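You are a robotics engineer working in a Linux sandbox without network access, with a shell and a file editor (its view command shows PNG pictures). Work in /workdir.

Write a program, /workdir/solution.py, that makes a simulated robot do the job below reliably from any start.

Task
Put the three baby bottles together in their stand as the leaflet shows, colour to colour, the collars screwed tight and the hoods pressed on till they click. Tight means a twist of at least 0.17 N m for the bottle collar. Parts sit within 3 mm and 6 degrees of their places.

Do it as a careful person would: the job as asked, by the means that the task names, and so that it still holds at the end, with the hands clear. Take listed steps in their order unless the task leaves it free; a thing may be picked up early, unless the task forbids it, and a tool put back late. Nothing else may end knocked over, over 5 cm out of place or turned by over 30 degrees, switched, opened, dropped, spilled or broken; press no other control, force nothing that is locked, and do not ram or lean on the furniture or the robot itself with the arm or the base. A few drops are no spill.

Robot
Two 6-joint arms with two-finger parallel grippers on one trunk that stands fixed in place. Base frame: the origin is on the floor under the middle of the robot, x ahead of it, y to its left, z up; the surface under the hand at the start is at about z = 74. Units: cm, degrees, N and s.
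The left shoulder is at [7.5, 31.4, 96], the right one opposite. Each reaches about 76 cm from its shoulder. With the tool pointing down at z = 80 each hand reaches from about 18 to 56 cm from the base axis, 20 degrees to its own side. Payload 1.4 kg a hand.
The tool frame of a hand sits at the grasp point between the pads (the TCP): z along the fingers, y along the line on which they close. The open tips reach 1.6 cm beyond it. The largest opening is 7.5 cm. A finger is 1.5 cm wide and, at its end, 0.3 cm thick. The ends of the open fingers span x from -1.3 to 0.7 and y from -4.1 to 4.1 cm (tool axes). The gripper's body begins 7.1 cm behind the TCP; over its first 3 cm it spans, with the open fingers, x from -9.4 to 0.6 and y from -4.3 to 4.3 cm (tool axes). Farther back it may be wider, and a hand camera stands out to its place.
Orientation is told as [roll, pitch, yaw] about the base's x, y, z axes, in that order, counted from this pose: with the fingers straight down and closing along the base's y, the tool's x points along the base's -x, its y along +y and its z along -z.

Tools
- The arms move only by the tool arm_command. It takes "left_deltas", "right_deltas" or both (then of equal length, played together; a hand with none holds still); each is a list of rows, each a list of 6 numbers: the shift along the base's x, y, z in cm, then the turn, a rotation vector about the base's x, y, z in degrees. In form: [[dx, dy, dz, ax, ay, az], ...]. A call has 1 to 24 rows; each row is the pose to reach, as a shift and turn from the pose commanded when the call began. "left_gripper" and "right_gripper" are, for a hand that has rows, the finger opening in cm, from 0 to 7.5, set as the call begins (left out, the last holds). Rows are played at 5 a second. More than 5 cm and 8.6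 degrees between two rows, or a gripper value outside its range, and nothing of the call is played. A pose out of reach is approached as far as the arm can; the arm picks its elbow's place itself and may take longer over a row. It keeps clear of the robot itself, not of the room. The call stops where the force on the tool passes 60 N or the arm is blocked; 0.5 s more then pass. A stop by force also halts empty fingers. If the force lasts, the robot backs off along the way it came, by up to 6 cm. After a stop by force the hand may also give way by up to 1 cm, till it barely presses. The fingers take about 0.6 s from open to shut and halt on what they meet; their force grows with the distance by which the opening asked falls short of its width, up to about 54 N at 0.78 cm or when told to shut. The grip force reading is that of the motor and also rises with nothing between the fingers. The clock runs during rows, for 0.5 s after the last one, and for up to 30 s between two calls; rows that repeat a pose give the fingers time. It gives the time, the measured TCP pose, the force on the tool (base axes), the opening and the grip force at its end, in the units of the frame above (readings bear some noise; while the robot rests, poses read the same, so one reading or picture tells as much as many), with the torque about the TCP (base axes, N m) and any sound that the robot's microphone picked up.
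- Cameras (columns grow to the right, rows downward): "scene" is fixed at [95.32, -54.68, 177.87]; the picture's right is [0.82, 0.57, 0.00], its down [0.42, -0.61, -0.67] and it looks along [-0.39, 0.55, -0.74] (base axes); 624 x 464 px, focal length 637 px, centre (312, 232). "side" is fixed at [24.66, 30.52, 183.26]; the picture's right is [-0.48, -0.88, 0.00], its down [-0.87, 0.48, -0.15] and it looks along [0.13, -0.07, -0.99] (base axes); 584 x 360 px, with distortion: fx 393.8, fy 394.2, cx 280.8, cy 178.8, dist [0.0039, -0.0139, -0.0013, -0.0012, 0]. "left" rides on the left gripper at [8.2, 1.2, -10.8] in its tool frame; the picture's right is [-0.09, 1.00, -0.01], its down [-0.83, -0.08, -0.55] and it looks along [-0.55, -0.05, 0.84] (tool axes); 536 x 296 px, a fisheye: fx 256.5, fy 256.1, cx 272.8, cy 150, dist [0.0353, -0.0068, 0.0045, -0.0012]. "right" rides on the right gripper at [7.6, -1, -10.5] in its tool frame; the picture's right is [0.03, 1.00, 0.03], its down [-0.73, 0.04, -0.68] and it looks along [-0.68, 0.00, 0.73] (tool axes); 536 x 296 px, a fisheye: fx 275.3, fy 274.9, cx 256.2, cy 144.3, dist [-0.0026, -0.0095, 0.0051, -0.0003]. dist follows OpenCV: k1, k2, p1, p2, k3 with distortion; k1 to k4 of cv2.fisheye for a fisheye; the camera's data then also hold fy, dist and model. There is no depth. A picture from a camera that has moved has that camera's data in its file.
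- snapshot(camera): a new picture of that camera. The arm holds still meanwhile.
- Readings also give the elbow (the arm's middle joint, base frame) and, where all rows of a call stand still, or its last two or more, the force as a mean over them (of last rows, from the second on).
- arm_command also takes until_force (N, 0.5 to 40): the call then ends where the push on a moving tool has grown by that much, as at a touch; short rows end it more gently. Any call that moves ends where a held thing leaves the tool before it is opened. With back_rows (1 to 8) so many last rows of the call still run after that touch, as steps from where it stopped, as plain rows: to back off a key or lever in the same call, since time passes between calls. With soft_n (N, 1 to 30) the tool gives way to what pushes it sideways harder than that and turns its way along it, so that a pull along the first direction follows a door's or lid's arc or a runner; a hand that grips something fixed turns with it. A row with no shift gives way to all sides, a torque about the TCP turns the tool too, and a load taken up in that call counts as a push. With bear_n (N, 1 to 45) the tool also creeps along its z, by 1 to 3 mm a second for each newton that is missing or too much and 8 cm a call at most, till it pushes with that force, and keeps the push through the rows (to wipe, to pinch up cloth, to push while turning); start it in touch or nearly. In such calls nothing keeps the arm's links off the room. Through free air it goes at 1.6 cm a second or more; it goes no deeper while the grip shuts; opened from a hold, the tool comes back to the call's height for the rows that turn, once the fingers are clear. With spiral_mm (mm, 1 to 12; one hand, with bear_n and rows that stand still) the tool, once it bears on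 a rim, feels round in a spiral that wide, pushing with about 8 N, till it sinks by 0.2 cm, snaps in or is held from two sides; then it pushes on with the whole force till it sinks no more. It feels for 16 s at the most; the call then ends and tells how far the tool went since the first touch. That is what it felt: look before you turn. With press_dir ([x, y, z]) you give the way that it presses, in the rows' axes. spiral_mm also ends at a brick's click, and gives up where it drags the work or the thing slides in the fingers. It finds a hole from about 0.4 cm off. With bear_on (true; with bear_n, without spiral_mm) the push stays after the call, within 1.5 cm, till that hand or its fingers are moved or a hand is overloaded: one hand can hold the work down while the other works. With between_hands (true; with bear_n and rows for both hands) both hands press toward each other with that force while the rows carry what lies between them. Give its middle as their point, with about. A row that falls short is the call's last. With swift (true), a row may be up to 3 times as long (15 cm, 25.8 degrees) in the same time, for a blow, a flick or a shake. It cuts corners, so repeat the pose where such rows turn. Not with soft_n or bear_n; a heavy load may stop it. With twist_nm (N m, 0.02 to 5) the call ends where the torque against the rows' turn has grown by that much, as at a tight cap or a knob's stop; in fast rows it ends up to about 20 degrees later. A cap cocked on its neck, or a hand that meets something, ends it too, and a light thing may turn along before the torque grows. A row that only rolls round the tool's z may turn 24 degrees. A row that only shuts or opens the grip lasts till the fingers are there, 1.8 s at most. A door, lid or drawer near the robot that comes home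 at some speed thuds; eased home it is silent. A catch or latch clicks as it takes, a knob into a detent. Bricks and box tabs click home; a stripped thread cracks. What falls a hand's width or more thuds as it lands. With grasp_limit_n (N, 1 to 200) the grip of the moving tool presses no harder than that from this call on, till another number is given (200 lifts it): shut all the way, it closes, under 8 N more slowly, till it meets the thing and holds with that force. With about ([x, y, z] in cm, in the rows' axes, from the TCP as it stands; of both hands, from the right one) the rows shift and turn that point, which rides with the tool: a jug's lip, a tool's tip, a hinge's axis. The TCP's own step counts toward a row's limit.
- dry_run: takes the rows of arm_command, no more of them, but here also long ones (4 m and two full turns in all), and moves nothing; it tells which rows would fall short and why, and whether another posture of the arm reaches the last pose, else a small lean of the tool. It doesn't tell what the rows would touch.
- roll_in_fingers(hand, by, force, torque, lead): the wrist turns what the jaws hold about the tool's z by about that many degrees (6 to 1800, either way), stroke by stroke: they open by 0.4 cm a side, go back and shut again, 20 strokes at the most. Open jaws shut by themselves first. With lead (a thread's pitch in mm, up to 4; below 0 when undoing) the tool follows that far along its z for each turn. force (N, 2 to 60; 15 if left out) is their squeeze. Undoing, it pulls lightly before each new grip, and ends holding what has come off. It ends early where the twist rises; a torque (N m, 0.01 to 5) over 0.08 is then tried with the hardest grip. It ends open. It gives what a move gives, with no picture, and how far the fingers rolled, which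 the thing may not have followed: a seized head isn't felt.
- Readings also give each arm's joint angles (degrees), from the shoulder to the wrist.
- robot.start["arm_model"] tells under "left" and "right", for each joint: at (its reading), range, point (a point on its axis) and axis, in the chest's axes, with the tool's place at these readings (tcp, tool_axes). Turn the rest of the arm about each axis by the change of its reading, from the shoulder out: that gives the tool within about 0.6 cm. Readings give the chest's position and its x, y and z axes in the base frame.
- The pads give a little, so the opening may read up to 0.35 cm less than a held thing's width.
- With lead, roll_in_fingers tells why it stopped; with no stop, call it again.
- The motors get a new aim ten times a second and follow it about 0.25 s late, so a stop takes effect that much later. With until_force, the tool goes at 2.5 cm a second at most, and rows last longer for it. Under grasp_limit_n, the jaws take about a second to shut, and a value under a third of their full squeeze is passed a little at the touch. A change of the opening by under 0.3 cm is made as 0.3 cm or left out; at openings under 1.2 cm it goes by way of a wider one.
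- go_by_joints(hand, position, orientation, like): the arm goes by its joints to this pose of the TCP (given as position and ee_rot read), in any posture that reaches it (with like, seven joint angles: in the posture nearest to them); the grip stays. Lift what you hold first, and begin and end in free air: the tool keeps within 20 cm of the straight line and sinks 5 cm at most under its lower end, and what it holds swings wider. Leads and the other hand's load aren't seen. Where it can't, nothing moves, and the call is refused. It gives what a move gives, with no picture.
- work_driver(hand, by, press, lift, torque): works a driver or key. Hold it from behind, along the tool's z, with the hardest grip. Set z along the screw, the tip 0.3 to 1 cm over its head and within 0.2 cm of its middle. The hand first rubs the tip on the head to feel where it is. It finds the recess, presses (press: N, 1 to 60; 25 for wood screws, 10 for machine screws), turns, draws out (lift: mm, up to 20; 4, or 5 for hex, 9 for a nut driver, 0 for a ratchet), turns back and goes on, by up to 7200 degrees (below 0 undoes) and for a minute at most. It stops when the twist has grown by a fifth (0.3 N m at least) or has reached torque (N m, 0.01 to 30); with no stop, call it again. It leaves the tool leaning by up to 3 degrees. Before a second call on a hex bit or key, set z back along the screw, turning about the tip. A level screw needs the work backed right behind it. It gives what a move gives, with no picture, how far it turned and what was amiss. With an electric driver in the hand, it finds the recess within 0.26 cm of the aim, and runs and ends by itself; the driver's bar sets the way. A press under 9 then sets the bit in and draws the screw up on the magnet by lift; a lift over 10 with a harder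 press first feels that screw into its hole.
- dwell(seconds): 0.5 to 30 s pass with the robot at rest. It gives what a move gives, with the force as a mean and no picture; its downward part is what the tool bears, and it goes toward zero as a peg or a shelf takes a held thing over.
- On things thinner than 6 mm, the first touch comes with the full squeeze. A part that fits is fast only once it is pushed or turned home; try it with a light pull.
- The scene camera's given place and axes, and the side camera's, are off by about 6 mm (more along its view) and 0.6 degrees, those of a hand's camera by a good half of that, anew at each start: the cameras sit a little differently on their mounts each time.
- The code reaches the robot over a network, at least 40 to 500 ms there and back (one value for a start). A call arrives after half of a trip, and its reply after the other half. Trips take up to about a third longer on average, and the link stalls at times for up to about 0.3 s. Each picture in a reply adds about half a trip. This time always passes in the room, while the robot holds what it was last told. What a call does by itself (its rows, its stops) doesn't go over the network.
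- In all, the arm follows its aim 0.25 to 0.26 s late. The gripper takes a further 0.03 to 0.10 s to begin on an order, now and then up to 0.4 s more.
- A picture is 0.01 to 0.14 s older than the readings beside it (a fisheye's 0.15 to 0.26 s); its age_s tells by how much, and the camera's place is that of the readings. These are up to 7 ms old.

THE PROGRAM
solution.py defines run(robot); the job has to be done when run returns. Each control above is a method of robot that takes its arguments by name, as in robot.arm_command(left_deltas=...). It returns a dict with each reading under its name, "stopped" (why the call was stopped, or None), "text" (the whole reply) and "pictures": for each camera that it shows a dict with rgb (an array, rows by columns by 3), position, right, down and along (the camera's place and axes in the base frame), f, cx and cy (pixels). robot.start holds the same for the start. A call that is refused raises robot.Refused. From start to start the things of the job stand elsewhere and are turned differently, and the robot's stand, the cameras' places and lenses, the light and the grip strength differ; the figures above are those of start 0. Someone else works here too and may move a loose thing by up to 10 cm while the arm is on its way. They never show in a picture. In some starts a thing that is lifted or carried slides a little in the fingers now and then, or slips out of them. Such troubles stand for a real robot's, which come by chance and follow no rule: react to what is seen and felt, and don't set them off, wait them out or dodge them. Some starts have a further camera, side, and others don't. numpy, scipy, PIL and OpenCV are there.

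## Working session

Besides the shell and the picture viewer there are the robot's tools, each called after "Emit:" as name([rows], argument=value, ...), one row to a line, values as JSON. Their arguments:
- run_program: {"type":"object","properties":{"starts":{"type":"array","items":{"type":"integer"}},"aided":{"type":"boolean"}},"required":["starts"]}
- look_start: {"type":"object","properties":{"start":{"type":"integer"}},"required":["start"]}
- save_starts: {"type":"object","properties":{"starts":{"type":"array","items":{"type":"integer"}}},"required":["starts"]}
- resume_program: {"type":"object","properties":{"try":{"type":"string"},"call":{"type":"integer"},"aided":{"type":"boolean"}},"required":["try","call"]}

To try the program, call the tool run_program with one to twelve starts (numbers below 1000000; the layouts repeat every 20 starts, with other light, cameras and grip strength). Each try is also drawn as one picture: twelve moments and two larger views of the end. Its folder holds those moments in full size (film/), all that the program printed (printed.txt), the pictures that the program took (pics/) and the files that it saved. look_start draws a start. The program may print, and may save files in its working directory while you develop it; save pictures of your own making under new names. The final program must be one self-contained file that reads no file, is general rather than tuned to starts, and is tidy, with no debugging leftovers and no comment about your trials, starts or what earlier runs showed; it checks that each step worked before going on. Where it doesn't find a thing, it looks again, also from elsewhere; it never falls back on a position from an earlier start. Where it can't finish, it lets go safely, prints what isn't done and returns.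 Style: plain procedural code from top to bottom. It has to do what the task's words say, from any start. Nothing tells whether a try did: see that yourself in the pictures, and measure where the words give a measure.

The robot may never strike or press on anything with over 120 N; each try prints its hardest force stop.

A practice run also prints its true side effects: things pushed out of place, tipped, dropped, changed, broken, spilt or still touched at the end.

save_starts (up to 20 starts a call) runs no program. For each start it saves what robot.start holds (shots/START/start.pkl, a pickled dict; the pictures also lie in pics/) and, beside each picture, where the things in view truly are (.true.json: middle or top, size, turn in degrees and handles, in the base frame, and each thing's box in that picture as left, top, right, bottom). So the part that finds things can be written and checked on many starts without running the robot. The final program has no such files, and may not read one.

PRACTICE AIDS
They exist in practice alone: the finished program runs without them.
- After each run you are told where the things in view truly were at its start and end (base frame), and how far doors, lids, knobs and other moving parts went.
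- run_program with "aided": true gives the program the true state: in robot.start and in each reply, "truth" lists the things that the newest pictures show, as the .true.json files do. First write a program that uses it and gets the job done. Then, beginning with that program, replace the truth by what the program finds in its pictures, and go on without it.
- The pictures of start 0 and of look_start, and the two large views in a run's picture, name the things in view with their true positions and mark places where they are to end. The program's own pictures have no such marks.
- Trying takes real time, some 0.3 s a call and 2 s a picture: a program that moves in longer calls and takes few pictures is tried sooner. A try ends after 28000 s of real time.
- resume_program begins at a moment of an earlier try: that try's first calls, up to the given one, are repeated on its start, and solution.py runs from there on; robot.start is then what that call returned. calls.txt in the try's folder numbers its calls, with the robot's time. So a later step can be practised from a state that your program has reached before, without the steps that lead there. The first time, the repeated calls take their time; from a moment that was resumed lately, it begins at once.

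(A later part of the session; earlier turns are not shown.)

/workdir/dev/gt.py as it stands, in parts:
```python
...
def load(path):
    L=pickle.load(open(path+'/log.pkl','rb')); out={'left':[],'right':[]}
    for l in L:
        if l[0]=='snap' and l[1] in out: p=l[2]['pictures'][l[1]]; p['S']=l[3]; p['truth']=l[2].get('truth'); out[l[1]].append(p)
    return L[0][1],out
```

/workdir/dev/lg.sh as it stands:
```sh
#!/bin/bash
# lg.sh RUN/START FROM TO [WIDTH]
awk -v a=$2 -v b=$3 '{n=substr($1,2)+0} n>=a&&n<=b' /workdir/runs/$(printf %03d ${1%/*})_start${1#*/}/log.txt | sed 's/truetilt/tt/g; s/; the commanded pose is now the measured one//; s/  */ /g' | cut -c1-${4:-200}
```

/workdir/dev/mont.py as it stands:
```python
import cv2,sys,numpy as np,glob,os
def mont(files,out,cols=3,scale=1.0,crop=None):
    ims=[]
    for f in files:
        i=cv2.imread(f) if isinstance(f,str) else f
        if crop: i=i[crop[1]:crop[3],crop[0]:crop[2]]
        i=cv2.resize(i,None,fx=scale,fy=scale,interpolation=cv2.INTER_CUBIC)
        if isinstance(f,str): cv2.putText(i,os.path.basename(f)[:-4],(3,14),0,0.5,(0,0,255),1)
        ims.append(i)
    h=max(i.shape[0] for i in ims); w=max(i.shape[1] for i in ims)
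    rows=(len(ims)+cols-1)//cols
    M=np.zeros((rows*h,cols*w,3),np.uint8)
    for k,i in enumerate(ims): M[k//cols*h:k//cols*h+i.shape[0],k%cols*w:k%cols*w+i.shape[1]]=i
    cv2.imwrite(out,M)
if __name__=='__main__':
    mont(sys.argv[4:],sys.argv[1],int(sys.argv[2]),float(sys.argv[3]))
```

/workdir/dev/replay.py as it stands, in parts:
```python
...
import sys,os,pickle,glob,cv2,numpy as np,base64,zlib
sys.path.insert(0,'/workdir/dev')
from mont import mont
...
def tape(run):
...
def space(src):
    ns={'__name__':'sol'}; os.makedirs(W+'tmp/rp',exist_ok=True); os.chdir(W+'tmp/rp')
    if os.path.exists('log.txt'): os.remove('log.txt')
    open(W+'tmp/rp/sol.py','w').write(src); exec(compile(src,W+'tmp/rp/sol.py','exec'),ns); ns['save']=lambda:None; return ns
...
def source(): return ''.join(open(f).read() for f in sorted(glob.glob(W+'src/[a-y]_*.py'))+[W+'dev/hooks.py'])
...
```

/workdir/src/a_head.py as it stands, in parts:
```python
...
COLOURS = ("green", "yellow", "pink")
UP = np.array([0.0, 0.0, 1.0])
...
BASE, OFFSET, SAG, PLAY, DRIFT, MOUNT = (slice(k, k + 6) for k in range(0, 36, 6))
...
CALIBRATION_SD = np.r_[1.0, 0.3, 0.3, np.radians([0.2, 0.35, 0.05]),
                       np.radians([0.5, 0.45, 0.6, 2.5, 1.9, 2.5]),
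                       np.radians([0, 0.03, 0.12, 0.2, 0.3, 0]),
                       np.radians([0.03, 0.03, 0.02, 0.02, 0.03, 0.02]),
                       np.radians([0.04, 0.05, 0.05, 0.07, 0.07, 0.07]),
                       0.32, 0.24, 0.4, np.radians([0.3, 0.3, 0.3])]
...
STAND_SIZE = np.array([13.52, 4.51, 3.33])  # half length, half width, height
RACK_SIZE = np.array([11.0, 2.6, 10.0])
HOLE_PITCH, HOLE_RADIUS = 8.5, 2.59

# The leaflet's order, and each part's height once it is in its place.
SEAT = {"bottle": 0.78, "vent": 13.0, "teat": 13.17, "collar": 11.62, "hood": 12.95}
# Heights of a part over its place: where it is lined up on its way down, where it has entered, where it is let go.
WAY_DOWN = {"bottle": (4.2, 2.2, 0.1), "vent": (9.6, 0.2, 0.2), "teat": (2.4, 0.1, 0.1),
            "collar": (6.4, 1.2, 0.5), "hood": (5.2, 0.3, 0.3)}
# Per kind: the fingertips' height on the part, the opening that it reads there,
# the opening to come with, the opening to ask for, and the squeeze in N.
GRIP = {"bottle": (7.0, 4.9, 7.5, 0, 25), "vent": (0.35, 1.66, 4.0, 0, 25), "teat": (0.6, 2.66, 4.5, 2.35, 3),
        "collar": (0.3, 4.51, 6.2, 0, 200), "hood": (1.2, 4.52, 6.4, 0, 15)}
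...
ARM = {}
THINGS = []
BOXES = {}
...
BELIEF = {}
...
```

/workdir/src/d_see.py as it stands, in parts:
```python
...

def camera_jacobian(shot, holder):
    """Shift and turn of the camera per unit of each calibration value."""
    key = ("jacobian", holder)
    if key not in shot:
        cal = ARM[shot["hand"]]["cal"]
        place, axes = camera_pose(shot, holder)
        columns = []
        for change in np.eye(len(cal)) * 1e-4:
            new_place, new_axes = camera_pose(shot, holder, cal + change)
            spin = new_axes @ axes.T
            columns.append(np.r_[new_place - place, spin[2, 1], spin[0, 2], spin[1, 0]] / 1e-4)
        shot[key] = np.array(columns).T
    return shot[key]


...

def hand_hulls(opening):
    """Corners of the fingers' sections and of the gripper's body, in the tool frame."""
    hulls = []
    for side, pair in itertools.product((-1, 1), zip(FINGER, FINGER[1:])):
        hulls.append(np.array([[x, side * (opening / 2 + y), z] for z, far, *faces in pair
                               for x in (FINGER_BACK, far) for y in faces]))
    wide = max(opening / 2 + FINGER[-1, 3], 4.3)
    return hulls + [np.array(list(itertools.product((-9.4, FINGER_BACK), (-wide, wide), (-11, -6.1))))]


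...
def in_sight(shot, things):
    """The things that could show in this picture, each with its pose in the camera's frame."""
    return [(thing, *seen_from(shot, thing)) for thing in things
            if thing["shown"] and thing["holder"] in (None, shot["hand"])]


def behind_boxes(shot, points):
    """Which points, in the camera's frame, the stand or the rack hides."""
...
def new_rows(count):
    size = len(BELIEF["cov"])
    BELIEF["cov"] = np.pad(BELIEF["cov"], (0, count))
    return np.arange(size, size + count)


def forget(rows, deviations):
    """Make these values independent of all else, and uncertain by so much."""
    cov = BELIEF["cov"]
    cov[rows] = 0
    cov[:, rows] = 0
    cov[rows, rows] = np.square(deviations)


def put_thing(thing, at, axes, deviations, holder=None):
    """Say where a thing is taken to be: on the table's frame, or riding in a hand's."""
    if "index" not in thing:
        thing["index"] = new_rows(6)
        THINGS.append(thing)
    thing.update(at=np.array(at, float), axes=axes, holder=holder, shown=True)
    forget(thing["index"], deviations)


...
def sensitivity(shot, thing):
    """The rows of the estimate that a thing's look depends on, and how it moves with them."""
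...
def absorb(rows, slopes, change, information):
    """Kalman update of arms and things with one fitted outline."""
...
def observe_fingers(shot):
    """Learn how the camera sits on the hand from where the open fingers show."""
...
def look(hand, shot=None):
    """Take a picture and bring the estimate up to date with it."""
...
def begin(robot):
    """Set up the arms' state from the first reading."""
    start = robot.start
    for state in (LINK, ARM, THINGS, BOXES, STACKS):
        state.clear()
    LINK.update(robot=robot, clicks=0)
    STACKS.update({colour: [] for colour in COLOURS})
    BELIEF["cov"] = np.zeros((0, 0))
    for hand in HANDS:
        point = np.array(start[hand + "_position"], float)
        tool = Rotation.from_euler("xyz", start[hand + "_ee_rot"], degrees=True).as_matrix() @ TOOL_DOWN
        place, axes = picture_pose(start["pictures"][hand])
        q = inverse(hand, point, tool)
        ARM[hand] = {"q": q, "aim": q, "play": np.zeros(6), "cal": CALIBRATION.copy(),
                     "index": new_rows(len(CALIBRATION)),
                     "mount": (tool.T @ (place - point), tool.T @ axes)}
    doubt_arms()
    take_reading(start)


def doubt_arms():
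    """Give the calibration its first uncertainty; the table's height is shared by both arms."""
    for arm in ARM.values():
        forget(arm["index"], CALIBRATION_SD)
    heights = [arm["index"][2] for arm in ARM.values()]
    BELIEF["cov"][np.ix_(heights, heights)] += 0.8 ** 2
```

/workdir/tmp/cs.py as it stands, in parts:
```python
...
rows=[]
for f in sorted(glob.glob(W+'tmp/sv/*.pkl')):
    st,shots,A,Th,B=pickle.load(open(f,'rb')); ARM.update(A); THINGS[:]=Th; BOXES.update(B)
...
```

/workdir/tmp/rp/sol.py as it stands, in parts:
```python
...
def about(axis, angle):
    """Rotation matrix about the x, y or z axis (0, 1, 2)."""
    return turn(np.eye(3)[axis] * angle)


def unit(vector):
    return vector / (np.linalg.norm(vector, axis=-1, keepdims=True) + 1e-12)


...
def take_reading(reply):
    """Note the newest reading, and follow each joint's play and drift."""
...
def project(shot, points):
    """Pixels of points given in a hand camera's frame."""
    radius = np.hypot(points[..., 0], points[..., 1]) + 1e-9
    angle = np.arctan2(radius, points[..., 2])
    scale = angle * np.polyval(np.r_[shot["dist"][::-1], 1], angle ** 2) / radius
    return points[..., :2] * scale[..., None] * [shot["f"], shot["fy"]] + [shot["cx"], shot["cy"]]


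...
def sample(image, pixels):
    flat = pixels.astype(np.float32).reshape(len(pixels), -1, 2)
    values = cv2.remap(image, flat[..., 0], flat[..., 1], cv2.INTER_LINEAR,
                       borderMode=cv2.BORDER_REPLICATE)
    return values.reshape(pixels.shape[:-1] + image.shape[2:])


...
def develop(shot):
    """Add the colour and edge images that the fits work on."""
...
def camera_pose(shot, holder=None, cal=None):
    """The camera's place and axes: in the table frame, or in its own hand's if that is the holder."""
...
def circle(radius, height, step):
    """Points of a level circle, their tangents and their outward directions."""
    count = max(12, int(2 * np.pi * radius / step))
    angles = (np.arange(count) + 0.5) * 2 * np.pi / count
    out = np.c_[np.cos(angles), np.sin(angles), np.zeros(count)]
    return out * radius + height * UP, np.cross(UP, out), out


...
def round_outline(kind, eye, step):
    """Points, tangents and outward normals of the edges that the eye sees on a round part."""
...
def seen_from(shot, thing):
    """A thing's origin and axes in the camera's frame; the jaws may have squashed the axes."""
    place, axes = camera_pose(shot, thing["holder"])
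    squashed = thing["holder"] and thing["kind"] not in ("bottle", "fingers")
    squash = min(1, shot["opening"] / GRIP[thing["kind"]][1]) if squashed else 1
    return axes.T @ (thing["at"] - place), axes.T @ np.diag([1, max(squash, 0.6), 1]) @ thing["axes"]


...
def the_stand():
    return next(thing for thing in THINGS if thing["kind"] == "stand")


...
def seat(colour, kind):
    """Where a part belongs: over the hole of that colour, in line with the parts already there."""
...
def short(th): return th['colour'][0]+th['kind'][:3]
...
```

View /workdir/tmp/m.png

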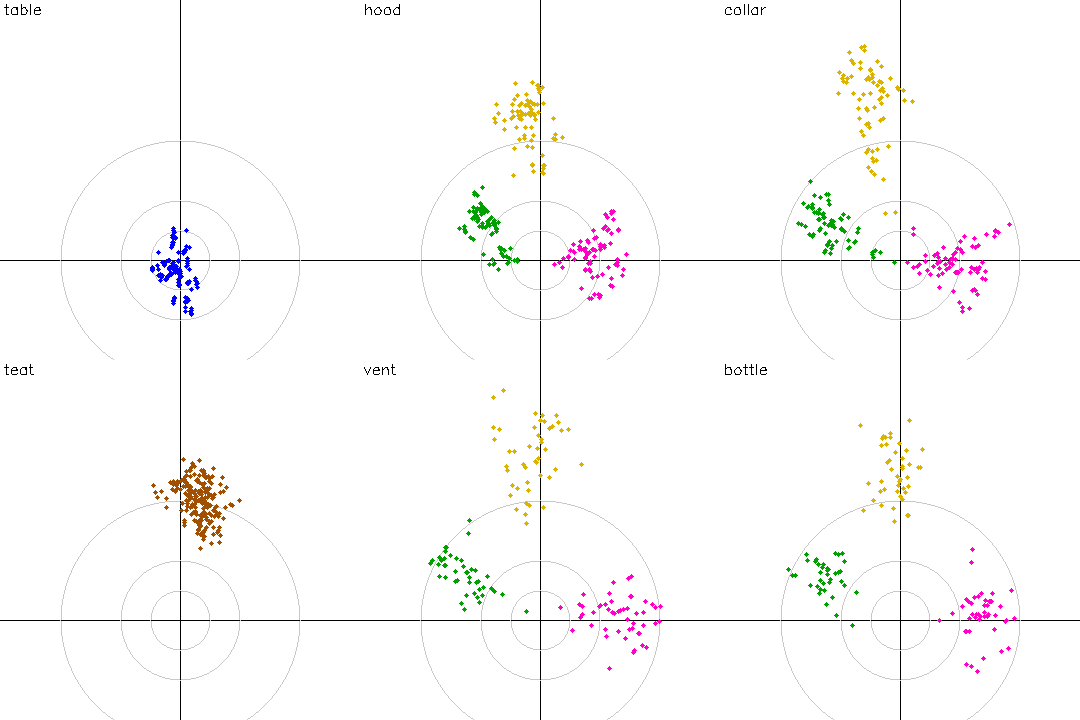

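```bash
cd /workdir && cat > src/e_find.py <<'EOF'

# ================================================================ searching pictures

def colour_at(shot, points):
    """The number in COLOURS of the colour along each row of points in the camera's frame, or -1."""
    _, a, b = np.median(sample(shot["lab"], project(shot, points)), axis=1).T
    return np.select([(a < -10) & (b > -6) & (b < -1.6 * a), (b > 20) & (np.abs(a) < 0.6 * b),
                      (a > 8) & (b < 1.1 * a)], range(3), -1)


def in_view(shot, points):
    """Which points in the camera's frame are in the picture and not behind the hand."""
    pixels = np.clip(np.round(project(shot, points)), 0, np.array(shot["free"].shape[::-1]) - 1).astype(int)
    return shot["free"][pixels[..., 1], pixels[..., 0]] & (unit(points)[..., 2] > 0.52)


def likeness(shot, points, tangents):
    """How well each row of edge points in the camera's frame lies along the picture's edges."""
    pixels = project(shot, points)
    tx, ty = np.moveaxis(unit(project(shot, points + 0.01 * tangents) - pixels), -1, 0)
    grain, shown = sample(shot["grain"], pixels), in_view(shot, points)
    along = grain[..., 0] * (ty * ty - tx * tx) - grain[..., 1] * 2 * tx * ty
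    return (along * shown).sum(1) / np.maximum(shown.sum(1), 0.85 * shown.shape[1])


def sightings(shot, kind):
    """Where the picture seems to show upright things of a kind: score, colour and ray of each."""
    place, axes = camera_pose(shot)
    radius, height = PAINT[kind]
    paint = [[radius * np.cos(angle), radius * np.sin(angle), height] for angle in np.linspace(-1, 1, 5)]
    found = []
    for away in np.arange(0.1, 45, 0.2):
        eye = np.array([away, 0, place[2] - REST.get(kind, 0)])
        sides = np.linspace(0, 2 * np.pi, int(6 + 32 * away))[:, None] * UP
        spins = Rotation.from_rotvec(sides).as_matrix() @ axes
        spots = place - eye @ spins @ axes.T
        spins = spins[in_view(shot, (height * UP - eye) @ spins) & on_table(spots)]
        colours = colour_at(shot, (paint - eye) @ spins) if len(spins) else np.zeros(0)
        if not np.any(colours >= 0):
            continue
        spins, colours = spins[colours >= 0], colours[colours >= 0]
        step = 4 * np.linalg.norm(eye) / shot["f"]
        points, tangents, _ = circle(HOLE_RADIUS, 0, step) if kind == "hole" else round_outline(kind, eye, step)
        above = points[:, 2] >= 0
        scores = likeness(shot, (points[above] - eye) @ spins, tangents[above] @ spins)
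        found += [(scores[k], colours[k], -eye @ spins[k]) for k in np.flatnonzero(scores > LEAST_LIKENESS[kind])]
    best = []
    for score, colour, origin in sorted(found, key=lambda each: -each[0]):
        if all(np.linalg.norm(origin - other[2]) > 2.5 for other in best):
            best.append((score, COLOURS[colour], origin))
    return best


def on_table(spots):
    return np.all((spots[..., :2] > WORK_AREA[0]) & (spots[..., :2] < WORK_AREA[1]), axis=-1)


def ray_spot(shot, ray, height):
    """Where a ray of the camera meets a height over the table."""
    place, axes = camera_pose(shot)
    return place + axes @ ray * (height - place[2]) / (axes @ ray)[2]
EOF
python3 - <<'EOF'
import re
p='/workdir/src/a_head.py'; s=open(p).read()
s=s.replace('''HOLE_PITCH, HOLE_RADIUS = 8.5, 2.59
''','''HOLE_PITCH, HOLE_RADIUS = 8.5, 2.59

# For the search: the part of the table to go through, the heights of what doesn't stand on the table itself,
# a circle (radius, height) that shows each kind's colour, and the least score that is worth a thought.
WORK_AREA = np.array([[16, -42], [76, 82]])
REST = {"vent": RACK_SIZE[2] + 0.05, "hole": STAND_SIZE[2]}
PAINT = {"collar": (2.1, 1.7), "hood": (2.0, 4.0), "teat": (1.0, 2.0), "vent": (1.1, 0.3), "bottle": (2.56, 7.95),
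         "hole": (3.3, 0)}
LEAST_LIKENESS = {"collar": 0.2, "hood": 0.2, "teat": 0.2, "vent": 0.2, "bottle": 0.15, "hole": 0.2}
''')
open(p,'w').write(s)
EOF
cat > tmp/sc.py <<'EOF'
import sys,time; sys.path.insert(0,'/workdir/dev')
from replay import *
ns=space(source()); globals().update(ns)
rows=[]
for f in sorted(glob.glob(W+'tmp/sv/*.pkl')):
    st,shots,A,Th,B=pickle.load(open(f,'rb')); ARM.update(A); THINGS[:]=Th; BOXES.update(B); t0=time.time()
    for i,s in enumerate(shots[2:]):
        develop(s)
        for k in PAINT:
            stand=the_stand(); tr_=[(t['at'],t['colour'].replace('tan','yellow')) for t in THINGS if t['kind']==k] if k!='hole' else [(stand['at']+stand['axes'][:,0]*8.5*j+3.33*UP,'yellow') for j in (-1,0,1)]
            for sc,c,ray in sightings(s,k):
                p=ray_spot(s,ray,REST.get(k,0)); d,cc=min((np.linalg.norm(p-a),cc) for a,cc in tr_)
                near=min(THINGS,key=lambda t:np.linalg.norm(np.cross(unit(ray),seen_from(s,t)[0])))
                rows.append((k,sc,d<1 and c==cc,d,f,i,c,p,near['kind'] if np.linalg.norm(np.cross(unit(ray),seen_from(s,near)[0]))<4 else '-'))
    print(f[-6:],'%.1f'%(time.time()-t0),end='; ')
pickle.dump(rows,open(W+'tmp/rows.pkl','wb')); print()
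import collections
for k in PAINT:
    b=np.arange(.15,1,.05)
    print(k,'true ',np.histogram([r[1] for r in rows if r[0]==k and r[2]],b)[0]); print(k,'false',np.histogram([r[1] for r in rows if r[0]==k and not r[2]],b)[0],collections.Counter(r[8] for r in sorted([r for r in rows if r[0]==k and not r[2]],key=lambda r:-r[1])[:60]))
EOF
python3 tmp/sc.py
```

```text
/0.pkl 18.1; /1.pkl 23.4; 10.pkl 20.7; 11.pkl 20.6; 14.pkl 23.6; /2.pkl 20.7; /3.pkl 22.0; /4.pkl 24.3; /5.pkl 22.4; /6.pkl 20.2; /7.pkl 20.6; /9.pkl 20.6; 
collar true  [ 0  3  2  0  1  3  4  3  6 11  4  4 13 58 80 55]
collar false [  0 426 256 194 165 121  91  71  65  57  20   0   0   0   0   0] Counter({'hood': 46, 'vent': 10, '-': 3, 'collar': 1})
hood true  [ 0  0  1  0  1  2  3  4  7  4  7 14 31 39 70 40]
hood false [  0 753 539 392 272 233 163  85  44  25  14   8   0   0   0   0] Counter({'collar': 59, 'hood': 1})
teat true  [ 0  3  3  3  1  3  5  4  4 12  7 37 86 70  0  0]
teat false [  0 785 425 229 124  61  69  49  33   1   0   0   0   0   0   0] Counter({'collar': 58, 'vent': 2})
vent true  [ 0  2  3  3  7  9 16  9 23 21 13  6  0  0  0  0]
vent false [  0 509 271 263 255 204 131  66  59  64  20   1   0   0   0   0] Counter({'collar': 59, 'hood': 1})
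bottle true  [ 1  0  0  0  1  3  7  6 10 11 22 18 28  4  0  0]
bottle false [928 572 234  89  27   4   1   0   0   0   0   0   0   0   0   0] Counter({'-': 55, 'collar': 3, 'stand': 2})
hole true  [ 0  7  6  5  4  2  4  6  6  2  5  3  3  7 23 84]
hole false [  0 465 226 150 118 109  84  88  61  34  10   1   0   4   1   4] Counter({'hood': 36, '-': 17, 'collar': 7})
```

```bash
cd /workdir && cat > tmp/st.py <<'EOF'
import sys,time; sys.path.insert(0,'/workdir/dev')
from replay import *
ns=space(source()); globals().update(ns)
rows=pickle.load(open(W+'tmp/rows.pkl','rb'))
print([(r[4][-6:],r[5],r[6],round(r[3],1)) for r in rows if r[0]=='hole' and not r[2] and r[1]>.7])
ims=[]
for f in sorted(glob.glob(W+'tmp/sv/*.pkl')):
    st,shots,A,Th,B=pickle.load(open(f,'rb')); ARM.update(A); THINGS[:]=Th; BOXES.update(B); stand=the_stand()
    X,Y=np.meshgrid(np.arange(-15,15,.075),np.arange(-9,6,.075)); Z=3.33+np.minimum(Y+4.5,0); P=np.dstack([X,np.maximum(Y,-4.5),Z])
    best=[]
    for s in shots[2:9]:
        develop(s); o,a=seen_from(s,stand); C=P@a.T+o; best.append((in_view(s,C[20:110]).mean()-np.linalg.norm(o)/300,len(best),sample(s['rgb'],project(s,C))[...,::-1]))
    ims.append(np.ascontiguousarray(max(best)[2]))
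mont(ims,W+'tmp/m.jpg',3)
EOF
python3 tmp/st.py
```

```text
[('/0.pkl', 3, 'pink', np.float64(0.1)), ('/0.pkl', 4, 'pink', np.float64(0.2)), ('/0.pkl', 5, 'pink', np.float64(0.0)), ('/1.pkl', 0, 'green', np.float64(0.2)), ('/1.pkl', 5, 'green', np.float64(0.2)), ('/2.pkl', 4, 'pink', np.float64(0.4)), ('/2.pkl', 5, 'pink', np.float64(0.3)), ('/5.pkl', 11, 'yellow', np.float64(13.6)), ('/9.pkl', 1, 'pink', np.float64(0.3)), ('/9.pkl', 3, 'pink', np.float64(0.2))]
```

View /workdir/tmp/m.jpg

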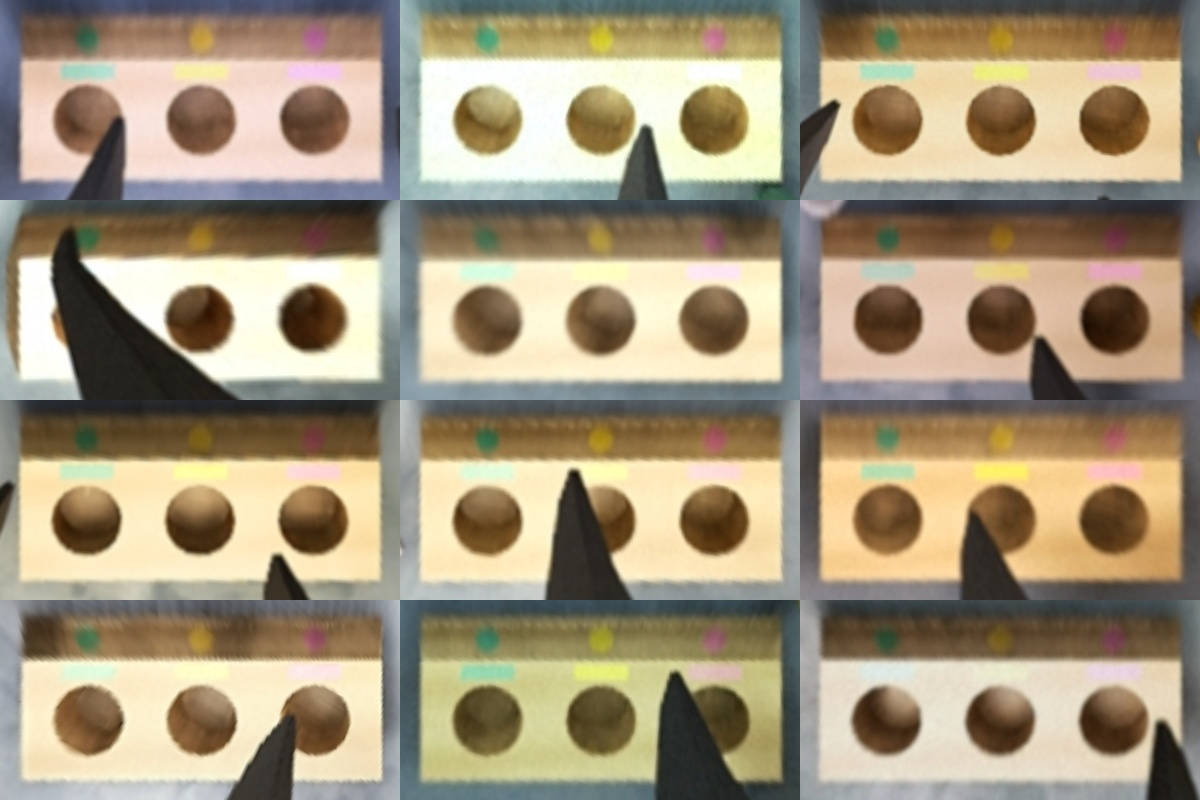

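```bash
cd /workdir && cat > src/e_find.py <<'EOF'

# ================================================================ searching pictures

def colour_at(shot, points):
    """The number in COLOURS of the colour along each row of points in the camera's frame, or -1."""
    _, a, b = np.median(sample(shot["lab"], project(shot, points)), axis=1).T
    return np.select([(a < -10) & (b > -8) & (b < -1.6 * a), (b > 20) & (np.abs(a) < 0.6 * b),
                      (a > 8) & (b < 1.1 * a)], range(3), -1)


def likeness(shot, points, tangents):
    """How well each row of edge points in the camera's frame lies along the picture's edges."""
    pixels = project(shot, points)
    tx, ty = np.moveaxis(unit(project(shot, points + 0.01 * tangents) - pixels), -1, 0)
    grain, shown = sample(shot["grain"], pixels), in_view(shot, points)
    along = grain[..., 0] * (ty * ty - tx * tx) - grain[..., 1] * 2 * tx * ty
    return (along * shown).sum(1) / np.maximum(shown.sum(1), 0.85 * shown.shape[1])


def sightings(shot, kind):
    """Where a picture seems to show upright things of a kind: the score, colour and ray of each.

    A round thing looks the same all round a circle about the camera's foot, so the search goes circle by circle.
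    """
    if kind in shot:
        return shot[kind]
    place, axes = camera_pose(shot)
    radius, height = PAINT[kind]
    paint = [[radius * np.cos(angle), radius * np.sin(angle), height] for angle in np.linspace(-1, 1, 5)]
    found, spacing = [], (place[2] - REST.get(kind, 0)) / 170
    for away in np.arange(0.5, 230) * spacing:
        eye = np.array([away, 0, 170 * spacing])
        spins = Rotation.from_rotvec(np.linspace(0, 2 * np.pi, int(6 + 6 * away / spacing))[:, None] * UP).as_matrix()
        spots, spins = (place - eye @ spins)[:, :2], spins @ axes
        spins = spins[in_view(shot, (height * UP - eye) @ spins) & np.all((spots > WORK_AREA[0]) & (spots < WORK_AREA[1]), 1)]
        colours = colour_at(shot, (paint - eye) @ spins) if len(spins) and kind != "hole" else np.ones(len(spins), int)
        spins, colours = spins[colours >= 0], colours[colours >= 0]
        if len(spins):
            step = 4 * np.linalg.norm(eye) / shot["f"]
            points, tangents, _ = circle(*RIM[kind], step) if kind in RIM else round_outline(kind, eye, step)
            scores = likeness(shot, (points - eye) @ spins, tangents @ spins)
            found += [(scores[k], COLOURS[colours[k]], -eye @ spins[k]) for k in np.flatnonzero(scores > LEAST_LIKENESS)]
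    shot[kind] = []
    for sighting in sorted(found, key=lambda each: -each[0]):
        if all(np.linalg.norm(sighting[2] - other[2]) > 3 for other in shot[kind]):
            shot[kind].append(sighting)
    return shot[kind]


def unclaimed(shots, kind, colour):
    """The sightings that no known part accounts for: their scores, their spots, and picture and ray of each."""
    scores, spots, sources = [], np.zeros((0, 3)), []
    for shot in shots:
        place, axes = camera_pose(shot)
        known = [origin + thing_axes[:, 2] * PAINT[thing["kind"]][1] for thing, origin, thing_axes in in_sight(shot, THINGS)
                 if thing["kind"] in PAINT and SHADE[thing["colour"]] == SHADE[colour]]
        for score, shade, ray in sightings(shot, kind):
            middle = unit(ray + axes[2] * PAINT[kind][1])
            if shade == SHADE[colour] and all(np.linalg.norm(np.cross(middle, other)) > 2.4 for other in known):
                spots = np.vstack([spots, place + axes @ ray * (REST.get(kind, 0) - place[2]) / (axes[2] @ ray)])
                scores.append(score)
                sources.append((shot, ray))
    return np.array(scores), spots, sources


def aim_at(shot, thing, ray):
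    """Learn from a thing having been sighted along a ray, unless that is too far from what is known."""
    rows, slopes = sensitivity(shot, thing)
    cov = slopes @ BELIEF["cov"][np.ix_(rows, rows)] @ slopes.T
    across = np.c_[np.linalg.svd(ray[None])[2][1:], np.zeros((2, 3))]
    miss = -across[:, :3] @ seen_from(shot, thing)[0]
    pull = np.linalg.solve(across @ cov @ across.T + 0.3 ** 2 * np.eye(2), miss)
    if miss @ pull < 14:
        absorb(rows, slopes, cov @ across.T @ pull, across.T @ across / 0.3 ** 2)


def locate(thing, shots):
    """Put a part where most sightings agree that it stands, if they are convincing."""
    scores, spots, sources = unclaimed(shots, thing["kind"], thing["colour"])
    near = np.linalg.norm(spots[:, None] - spots, axis=2) < 3
    support = near @ (scores - LEAST_LIKENESS) ** 2 + (scores - LEAST_LIKENESS) ** 2
    if support.max(initial=0) > 0.16:
        best = support.argmax()
        put_thing(thing, spots[best], np.eye(3), [4, 4, 0.1 if thing["kind"] == "vent" else 0.01, 0.002, 0.002, 0])
        for k in sorted(np.flatnonzero(scores > scores[best] - 0.15), key=lambda k: np.linalg.norm(spots[k] - spots[best])):
            aim_at(sources[k][0], thing, sources[k][1])


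def locate_stand(stand, shots):
    """Put the stand where three holes are sighted in a row."""
    scores, spots, _ = unclaimed(shots, "hole", "tan")
    rows = []
    for first, last in itertools.combinations(spots[scores > 0.65], 2):
        if abs(np.linalg.norm(last - first) - 2 * HOLE_PITCH) < 1.2:
            support = [(np.linalg.norm(spots - hole, axis=1) < 1.2) @ (scores - LEAST_LIKENESS) ** 2
                       for hole in (first, (first + last) / 2, last)]
            rows.append((np.prod(support), *(first + last)[:2] / 2, np.arctan2(*(last - first)[1::-1])))
    if rows and max(rows)[0] > 0.001:
        _, x, y, yaw = max(rows)
        put_thing(stand, [x, y, 0], about(2, yaw), [0.6, 0.6, 0.01, 0.002, 0.002, 0.04])


def read_marks(stand, shots):
    """Tell each hole's colour by how much redder than the wood the marks beside it are."""
    marks = np.array([[0, side * y, z] for side in (-1, 1) for y, z in ((3.6, STAND_SIZE[2]), (STAND_SIZE[1], 1.8))])
    places = np.array([-HOLE_PITCH, 0, HOLE_PITCH])
    redness, count = np.zeros(3), np.zeros(3)
    for shot in shots:
        origin, axes = seen_from(shot, stand)
        eye = -origin @ axes
        facing = marks[(marks[:, 2] > 3) | (eye[1] / marks[:, 1] > 2)]
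        mark, wood = ((facing + (places[:, None, None] + aside) * [1, 0, 0]) @ axes.T + origin for aside in (0, 3.3))
        shown = in_view(shot, mark) & in_view(shot, wood)
        change = sample(shot["lab"], project(shot, mark)) - sample(shot["lab"], project(shot, wood))
        redness += (change[..., 1] * shown).sum(1)
        count += shown.sum(1)
    stand["holes"] = dict(zip(COLOURS, places[np.argsort(redness / np.maximum(count, 1))]))
    stand["shown"] = count.min() > 0


def review(shots):
    """Fit all things to pictures that were taken before; a loose thing that fits in none is lost."""
    fits = np.zeros(len(THINGS))
    for shot in shots:
        arm = ARM[shot["hand"]]
        shot.pop(("jacobian", None), None)
        look(shot["hand"], shot)
        fits += [bool(thing["seen"]) for thing in THINGS]
        arm["cal"][DRIFT] = 0
        forget(arm["index"][DRIFT], CALIBRATION_SD[DRIFT])
    return fits


def find_lost(shots):
    """Search these pictures for all things whose place isn't known."""
    lost = [thing for thing in THINGS if not thing["shown"]]
    for thing in lost:
        (locate_stand if thing["kind"] == "stand" else locate)(thing, shots)
    for thing, fits in zip(THINGS, review(shots)):
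        if not fits and any(thing is other for other in lost):
            thing["shown"] = False
    if the_stand()["shown"] and any(thing is the_stand() for thing in lost):
        read_marks(the_stand(), shots)
    vents = np.array([thing["at"] for thing in THINGS if thing["kind"] == "vent" and thing["shown"]])
    if len(vents) == 3 and "rack" not in BOXES:
        along = np.linalg.svd(vents - vents.mean(0))[2][0]
        BOXES["rack"] = (vents.mean(0) * [1, 1, 0], about(2, np.arctan2(along[1], along[0])), RACK_SIZE * [-1, -1, 0], RACK_SIZE)
EOF
python3 - <<'EOF'
p='/workdir/src/a_head.py'; s=open(p).read()
a=s.index('# For the search:'); b=s.index("# The leaflet's order")
s=s[:a]+'''# For the search: the part of the table to go through, the heights of what doesn't stand on the table itself,
# the circles (radius, height) by which such things are told, and those that show each kind's colour.
WORK_AREA = np.array([[16, -42], [76, 82]])
REST = {"vent": RACK_SIZE[2] + 0.05, "hole": STAND_SIZE[2]}
RIM = {"vent": (1.76, 0.1), "hole": (HOLE_RADIUS, 0)}
PAINT = {"collar": (2.1, 1.7), "hood": (2.0, 4.0), "teat": (1.0, 2.0), "bottle": (2.56, 7.95), "vent": (1.1, 0.3),
         "hole": (0, 0)}
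SHADE = {"green": "green", "yellow": "yellow", "pink": "pink", "tan": "yellow"}
LEAST_LIKENESS = 0.45

'''+s[b:]
open(p,'w').write(s)
p='/workdir/src/d_see.py'; s=open(p).read()
s=s.replace('''def hand_hulls(opening):''','''def in_view(shot, points):
    """Which points in the camera's frame are in the picture and not behind the hand."""
    pixels = np.clip(np.round(project(shot, points)), 0, np.array(shot["free"].shape[::-1]) - 1).astype(int)
    return shot["free"][pixels[..., 1], pixels[..., 0]] & (unit(points)[..., 2] > 0.52)


def hand_hulls(opening):''')
s=s.replace('''    pixels = np.clip(np.round(project(shot, points)), 0, np.array(shot["free"].shape[::-1]) - 1).astype(int)
    shown &= shot["free"][pixels[:, 1], pixels[:, 0]] & (unit(points)[:, 2] > 0.52)
    shown &= ~behind_boxes(shot, points)
''','''    shown &= in_view(shot, points) & ~behind_boxes(shot, points)
''')
s=s.replace('''    if "index" not in thing:
        thing["index"] = new_rows(6)
        THINGS.append(thing)
''','')
s=s.replace('''    doubt_arms()
    take_reading(start)


def doubt_arms():
    """Give the calibration its first uncertainty; the table's height is shared by both arms."""
    for arm in ARM.values():
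        forget(arm["index"], CALIBRATION_SD)
    heights = [arm["index"][2] for arm in ARM.values()]
    BELIEF["cov"][np.ix_(heights, heights)] += 0.8 ** 2

''','''        forget(ARM[hand]["index"], CALIBRATION_SD)
    heights = [arm["index"][2] for arm in ARM.values()]
    BELIEF["cov"][np.ix_(heights, heights)] += 0.8 ** 2  # the table's height is shared by both arms
    for kind, colour in [*itertools.product(("collar", "hood", "teat", "bottle", "vent"), COLOURS), ("stand", "tan")]:
        THINGS.append({"kind": kind, "colour": "tan" if kind == "teat" else colour, "index": new_rows(6),
                       "at": np.zeros(3), "axes": np.eye(3), "holder": None, "shown": False})
    take_reading(start)
''').replace('"""Set up the arms\' state from the first reading."""','"""Set up the arms\' state from the first reading, and list the things in the order to search for them."""')
open(p,'w').write(s)
EOF
cat > dev/det.py <<'EOF'
import sys,time; sys.path.insert(0,'/workdir/dev')
from replay import *
ns=space(source()); globals().update(ns)
for f in [W+'tmp/sv/%s.pkl'%a for a in sys.argv[1:]] or sorted(glob.glob(W+'tmp/sv/*.pkl')):
    st,shots,A,Th,B=pickle.load(open(f,'rb')); t0=time.time()
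    begin(type('R',(),{'start':st})())
    for s in shots[:2]: observe_fingers(develop(s))
    find_lost([develop(s) for s in shots[2:]])
    e=[min(np.linalg.norm((t['at']-u['at'])[:2]) for u in Th if (u['kind'],u['colour'])==(t['kind'],t['colour'])) if t['shown'] else 99 for t in THINGS]
    s=the_stand(); print(os.path.basename(f),'%.0fs'%(time.time()-t0),'max %.2f'%max(e),[(short(t),round(x,1)) for t,x in zip(THINGS,e) if x>1],[c[0] for c in sorted(COLOURS,key=lambda c:seat(c,'bottle')[1])] if s['shown'] else '')
EOF
(python3 dev/det.py 0 1 2 3 4 5 > tmp/o1 2>&1 & python3 dev/det.py 6 7 9 10 11 14 > tmp/o2 2>&1; wait; cat tmp/o1 tmp/o2)
```

```text
0.pkl 19s max 1.00 [('pven', np.float64(1.0))] ['p', 'y', 'g']
1.pkl 23s max 99.00 [('pven', 99)] ['p', 'y', 'g']
2.pkl 21s max 99.00 [('gbot', 99), ('ybot', 99), ('gven', 99), ('yven', np.float64(54.0)), ('pven', np.float64(33.7))] ['p', 'y', 'g']
3.pkl 21s max 99.00 [('pbot', 99), ('yven', 99)] ['p', 'y', 'g']
4.pkl 23s max 99.00 [('gbot', 99), ('gven', 99)] ['p', 'y', 'g']
5.pkl 21s max 0.13 [] ['p', 'y', 'g']
6.pkl 20s max 99.00 [('pven', 99)] ['p', 'y', 'g']
7.pkl 20s max 1.67 [('gcol', np.float64(1.1)), ('ycol', np.float64(1.2)), ('pcol', np.float64(1.1)), ('ghoo', np.float64(1.2)), ('yhoo', np.float64(1.2)), ('phoo', np.float64(1.3)), ('ttea', np.float64(1.2)), ('ttea', np.float64(1.1)), ('ttea', np.float64(1.1)), ('gbot', np.float64(1.4)), ('ybot', np.float64(1.5)), ('pbot', np.float64(1.6)), ('gven', np.float64(1.7)), ('yven', np.float64(1.5)), ('pven', np.float64(1.6)), ('tsta', np.float64(1.4))] ['p', 'y', 'g']
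9.pkl 19s max 99.00 [('gbot', 99), ('ybot', 99), ('pbot', 99), ('pven', 99)] ['p', 'y', 'g']
10.pkl 20s max 0.52 [] ['p', 'y', 'g']
11.pkl 20s max 99.00 [('ybot', 99), ('gven', 99), ('yven', np.float64(45.6)), ('pven', 99)] ['p', 'y', 'g']
14.pkl 24s max 1.06 [('gbot', np.float64(1.0)), ('ybot', np.float64(1.0)), ('gven', np.float64(1.1)), ('yven', np.float64(1.0)), ('pven', np.float64(1.0))] ['p', 'y', 'g']
```

```bash
cd /workdir && cat > tmp/d2.py <<'EOF'
import sys,time; sys.path.insert(0,'/workdir/dev')
from replay import *
ns=space(source()); globals().update(ns); ims=[]
for a in sys.argv[1:]:
    st,shots,A,Th,B=pickle.load(open(W+'tmp/sv/%s.pkl'%a,'rb')); ARM.update(A); THINGS[:]=[]; shots=[develop(s) for s in shots[2:9]]; print(a,end=': ')
    for t in Th:
        if t['kind'] in('vent','bottle'):
            sc,sp,so=unclaimed(shots,t['kind'],t['colour']); d=np.linalg.norm(sp-t['at'],axis=1)
            print(short(t),(100*sc[d<1.5]).astype(int),end=' ')
    print(); ims+=[s['rgb'][...,::-1].copy() for s in shots[:3]]
mont(ims,W+'tmp/m.jpg',3,.9)
EOF
python3 tmp/d2.py 2 9 11
```

```text
2: gbot [54 61] gven [] ybot [59 50 53] yven [] pbot [66 59] pven [] 
9: gbot [56 55 67] gven [74] ybot [64 60 57] yven [62 64 78 56] pbot [61 58 45 46] pven [46 63] 
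11: gbot [67 75 76] gven [] ybot [59 65] yven [73] pbot [67 64 70] pven [46] 
```

View /workdir/tmp/m.jpg

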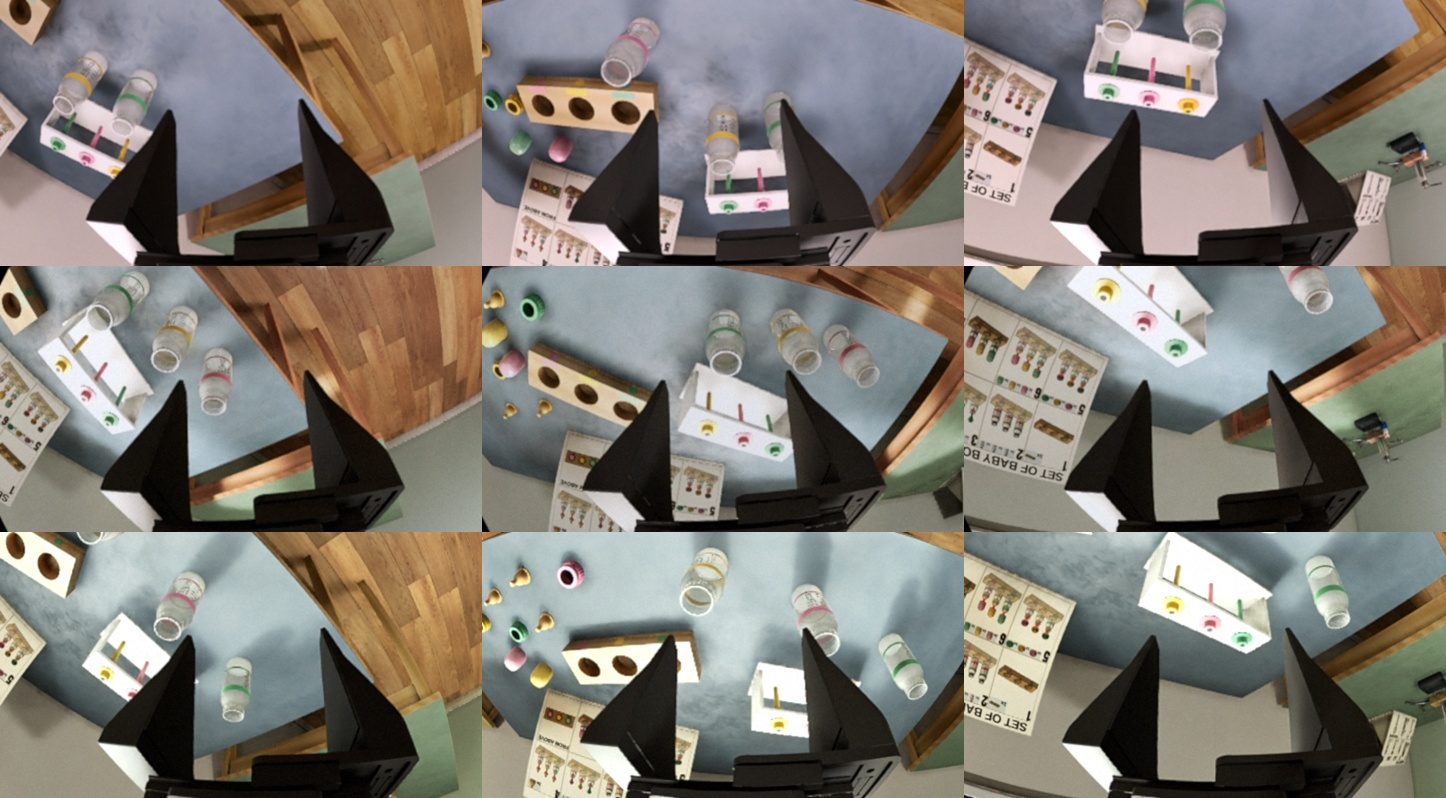

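```bash
cd /workdir && grep -h "take_hold\|-> gbot" runs/027_start*/log.txt | grep -- "-> gbot" | grep " w " | grep -v seat | sed 's/.*inhand/inhand/; s/left tcp.* w / w /' | tr '\n' ';'; bash dev/lg.sh 27/9 36 75 170; python3 - <<'EOF'
import sys; sys.path.insert(0,'/workdir/dev')
from replay import *
ims=[]
for run,ns_ in (('27/9',range(36,60)),):
    T=tape(run); ims+=[list(r['pictures'].values())[0]['file'] for name,k,r,n in T if name=='snapshot' and n in ns_][1:5]
mont(ims,'/workdir/tmp/m.jpg',2,2,(100,0,440,250))
EOF
```

```text
inhand [1.24 0.04 8.75] 9.9  w 4.91 g 20.9;inhand [ 3.14 -0.03  8.32] 22.4  w 4.96 g 20.7;inhand [ 3.27 -0.04  8.06] 26.1  w 4.86 g 23.2;inhand [ 1.26 -0.01  8.7 ] 9.8  w 4.88 g 20.4;inhand [1.24 0.06 8.68] 10.0  w 4.75 g 21.4;inhand [1.27 0.12 8.73] 9.7  w 4.60 g 24.7;inhand [1.2  0.02 8.69] 10.1  w 4.86 g 23.9;inhand [1.13 0.13 8.66] 10.2  w 4.66 g 20.4;inhand [ 1.22 -0.18  8.62] 10.4  w 4.63 g 20.7;inhand [ 1.17 -0.12  8.71] 10.3  w 4.62 g 19.9;[36 56] look r tsta:100 gbot:83 ybot:75 yven:80 ttea:100 pbot:90
[36 56] fit_part bottle green real 54 cpu 4
[36 56] pick left gbot 0.38 0.17 
[39 64] look l tsta:100 gbot:70 gven:94 ybot:88 yven:64 pbot:95 pven:64
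[39 64] take_hold left gbot 0.38 0.17 
[41 66] look l tsta:100 gbot:77 ybot:79 pbot:88
[43 68] look l tsta:99 gbot:46 ybot:78 pbot:90 | gbot at [33.52 40.9 -0.15] tilt 0.7 err [ 0.06 0.16 -0.15] tt 1 inhand [ 1.17 -0.12 8.71] 10.3
[43 68] -> gbot at [33.52 40.9 -0.15] tilt 0.7 err [ 0.06 0.16 -0.15] tt 1 inhand [ 1.17 -0.12 8.71] 10.3 left tcp [33.18 40.87 8.63] F [-1.2, -1.2, 2.7] M [-0.01, 0.03, 
[45 70] look l tsta:100 gbot:X37 gven:90 ybot:84 pbot:92 | gbot at [33.38 40.58 6.04] tilt 1.0 err [ 0.04 -0.03 -0.26] tt 1 inhand [ 1.17 -0.12 8.71] 10.3
[45 70] TROUBLE the green bottle is not in the jaws as it was gbot at [33.5 40.47 6.13] tilt 1.5 err [ 0.05 -0.07 -0.18] tt 1 inhand [ 1.08 -0.27 8.64] 9.6
[46 70] look l tsta:99 gbot:61 gven:70 ybot:84 pbot:93 | gbot at [34.48 40.97 6.55] tilt 3.3 err [0.73 0.26 0.24] tt 1 inhand [-0.03 -0.18 8.43] 6.4
[46 70] fit_part bottle green real 71 cpu 4
[46 70] lower gbot green 
[48 74] look l tsta:93 gbot:47 yven:89 ttea:96 ttea:100 ycol:100 phoo:79 | gbot at [50.66 23.02 4.66] tilt 0.5 err [ 0.89 -0.13 0.16] tt 4 inhand [-0.05 -0.13 8.45] 6.7
[52 79] settle 0.25 4 [-0. 0.2 -0.73] [-0.13 -0.03 -0.43]
[54 80] look l tsta:100 gbot:56 yven:90 ttea:96 ttea:98 ycol:100 phoo:72 | gbot at [50.62 22.79 3.29] tilt 0.3 err [ 1.15 -0.19 -0.21] tt 3 inhand [-0.22 0. 8.91] 7.4
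[59 85] settle 0.08 5 [-0.58 -0.1 -0.5 ] [-0.09 0.02 0.05]
[60 85] look l tsta:93 gbot:56 yven:89 ttea:94 ttea:98 ycol:100 phoo:70 | gbot at [51.17 22.94 3.95] tilt 1.0 err [ 1.17 -0.16 -0.15] tt 2 inhand [-0.21 0. 8.89] 7.4
[63 88] settle 0.08 3 [-0.02 0.05 0.17] [0.02 0.02 0.12]
[75 98] settle 0.11 12 [ 0.32 -0.04 0.93] [-0.12 0.05 0.17]
```

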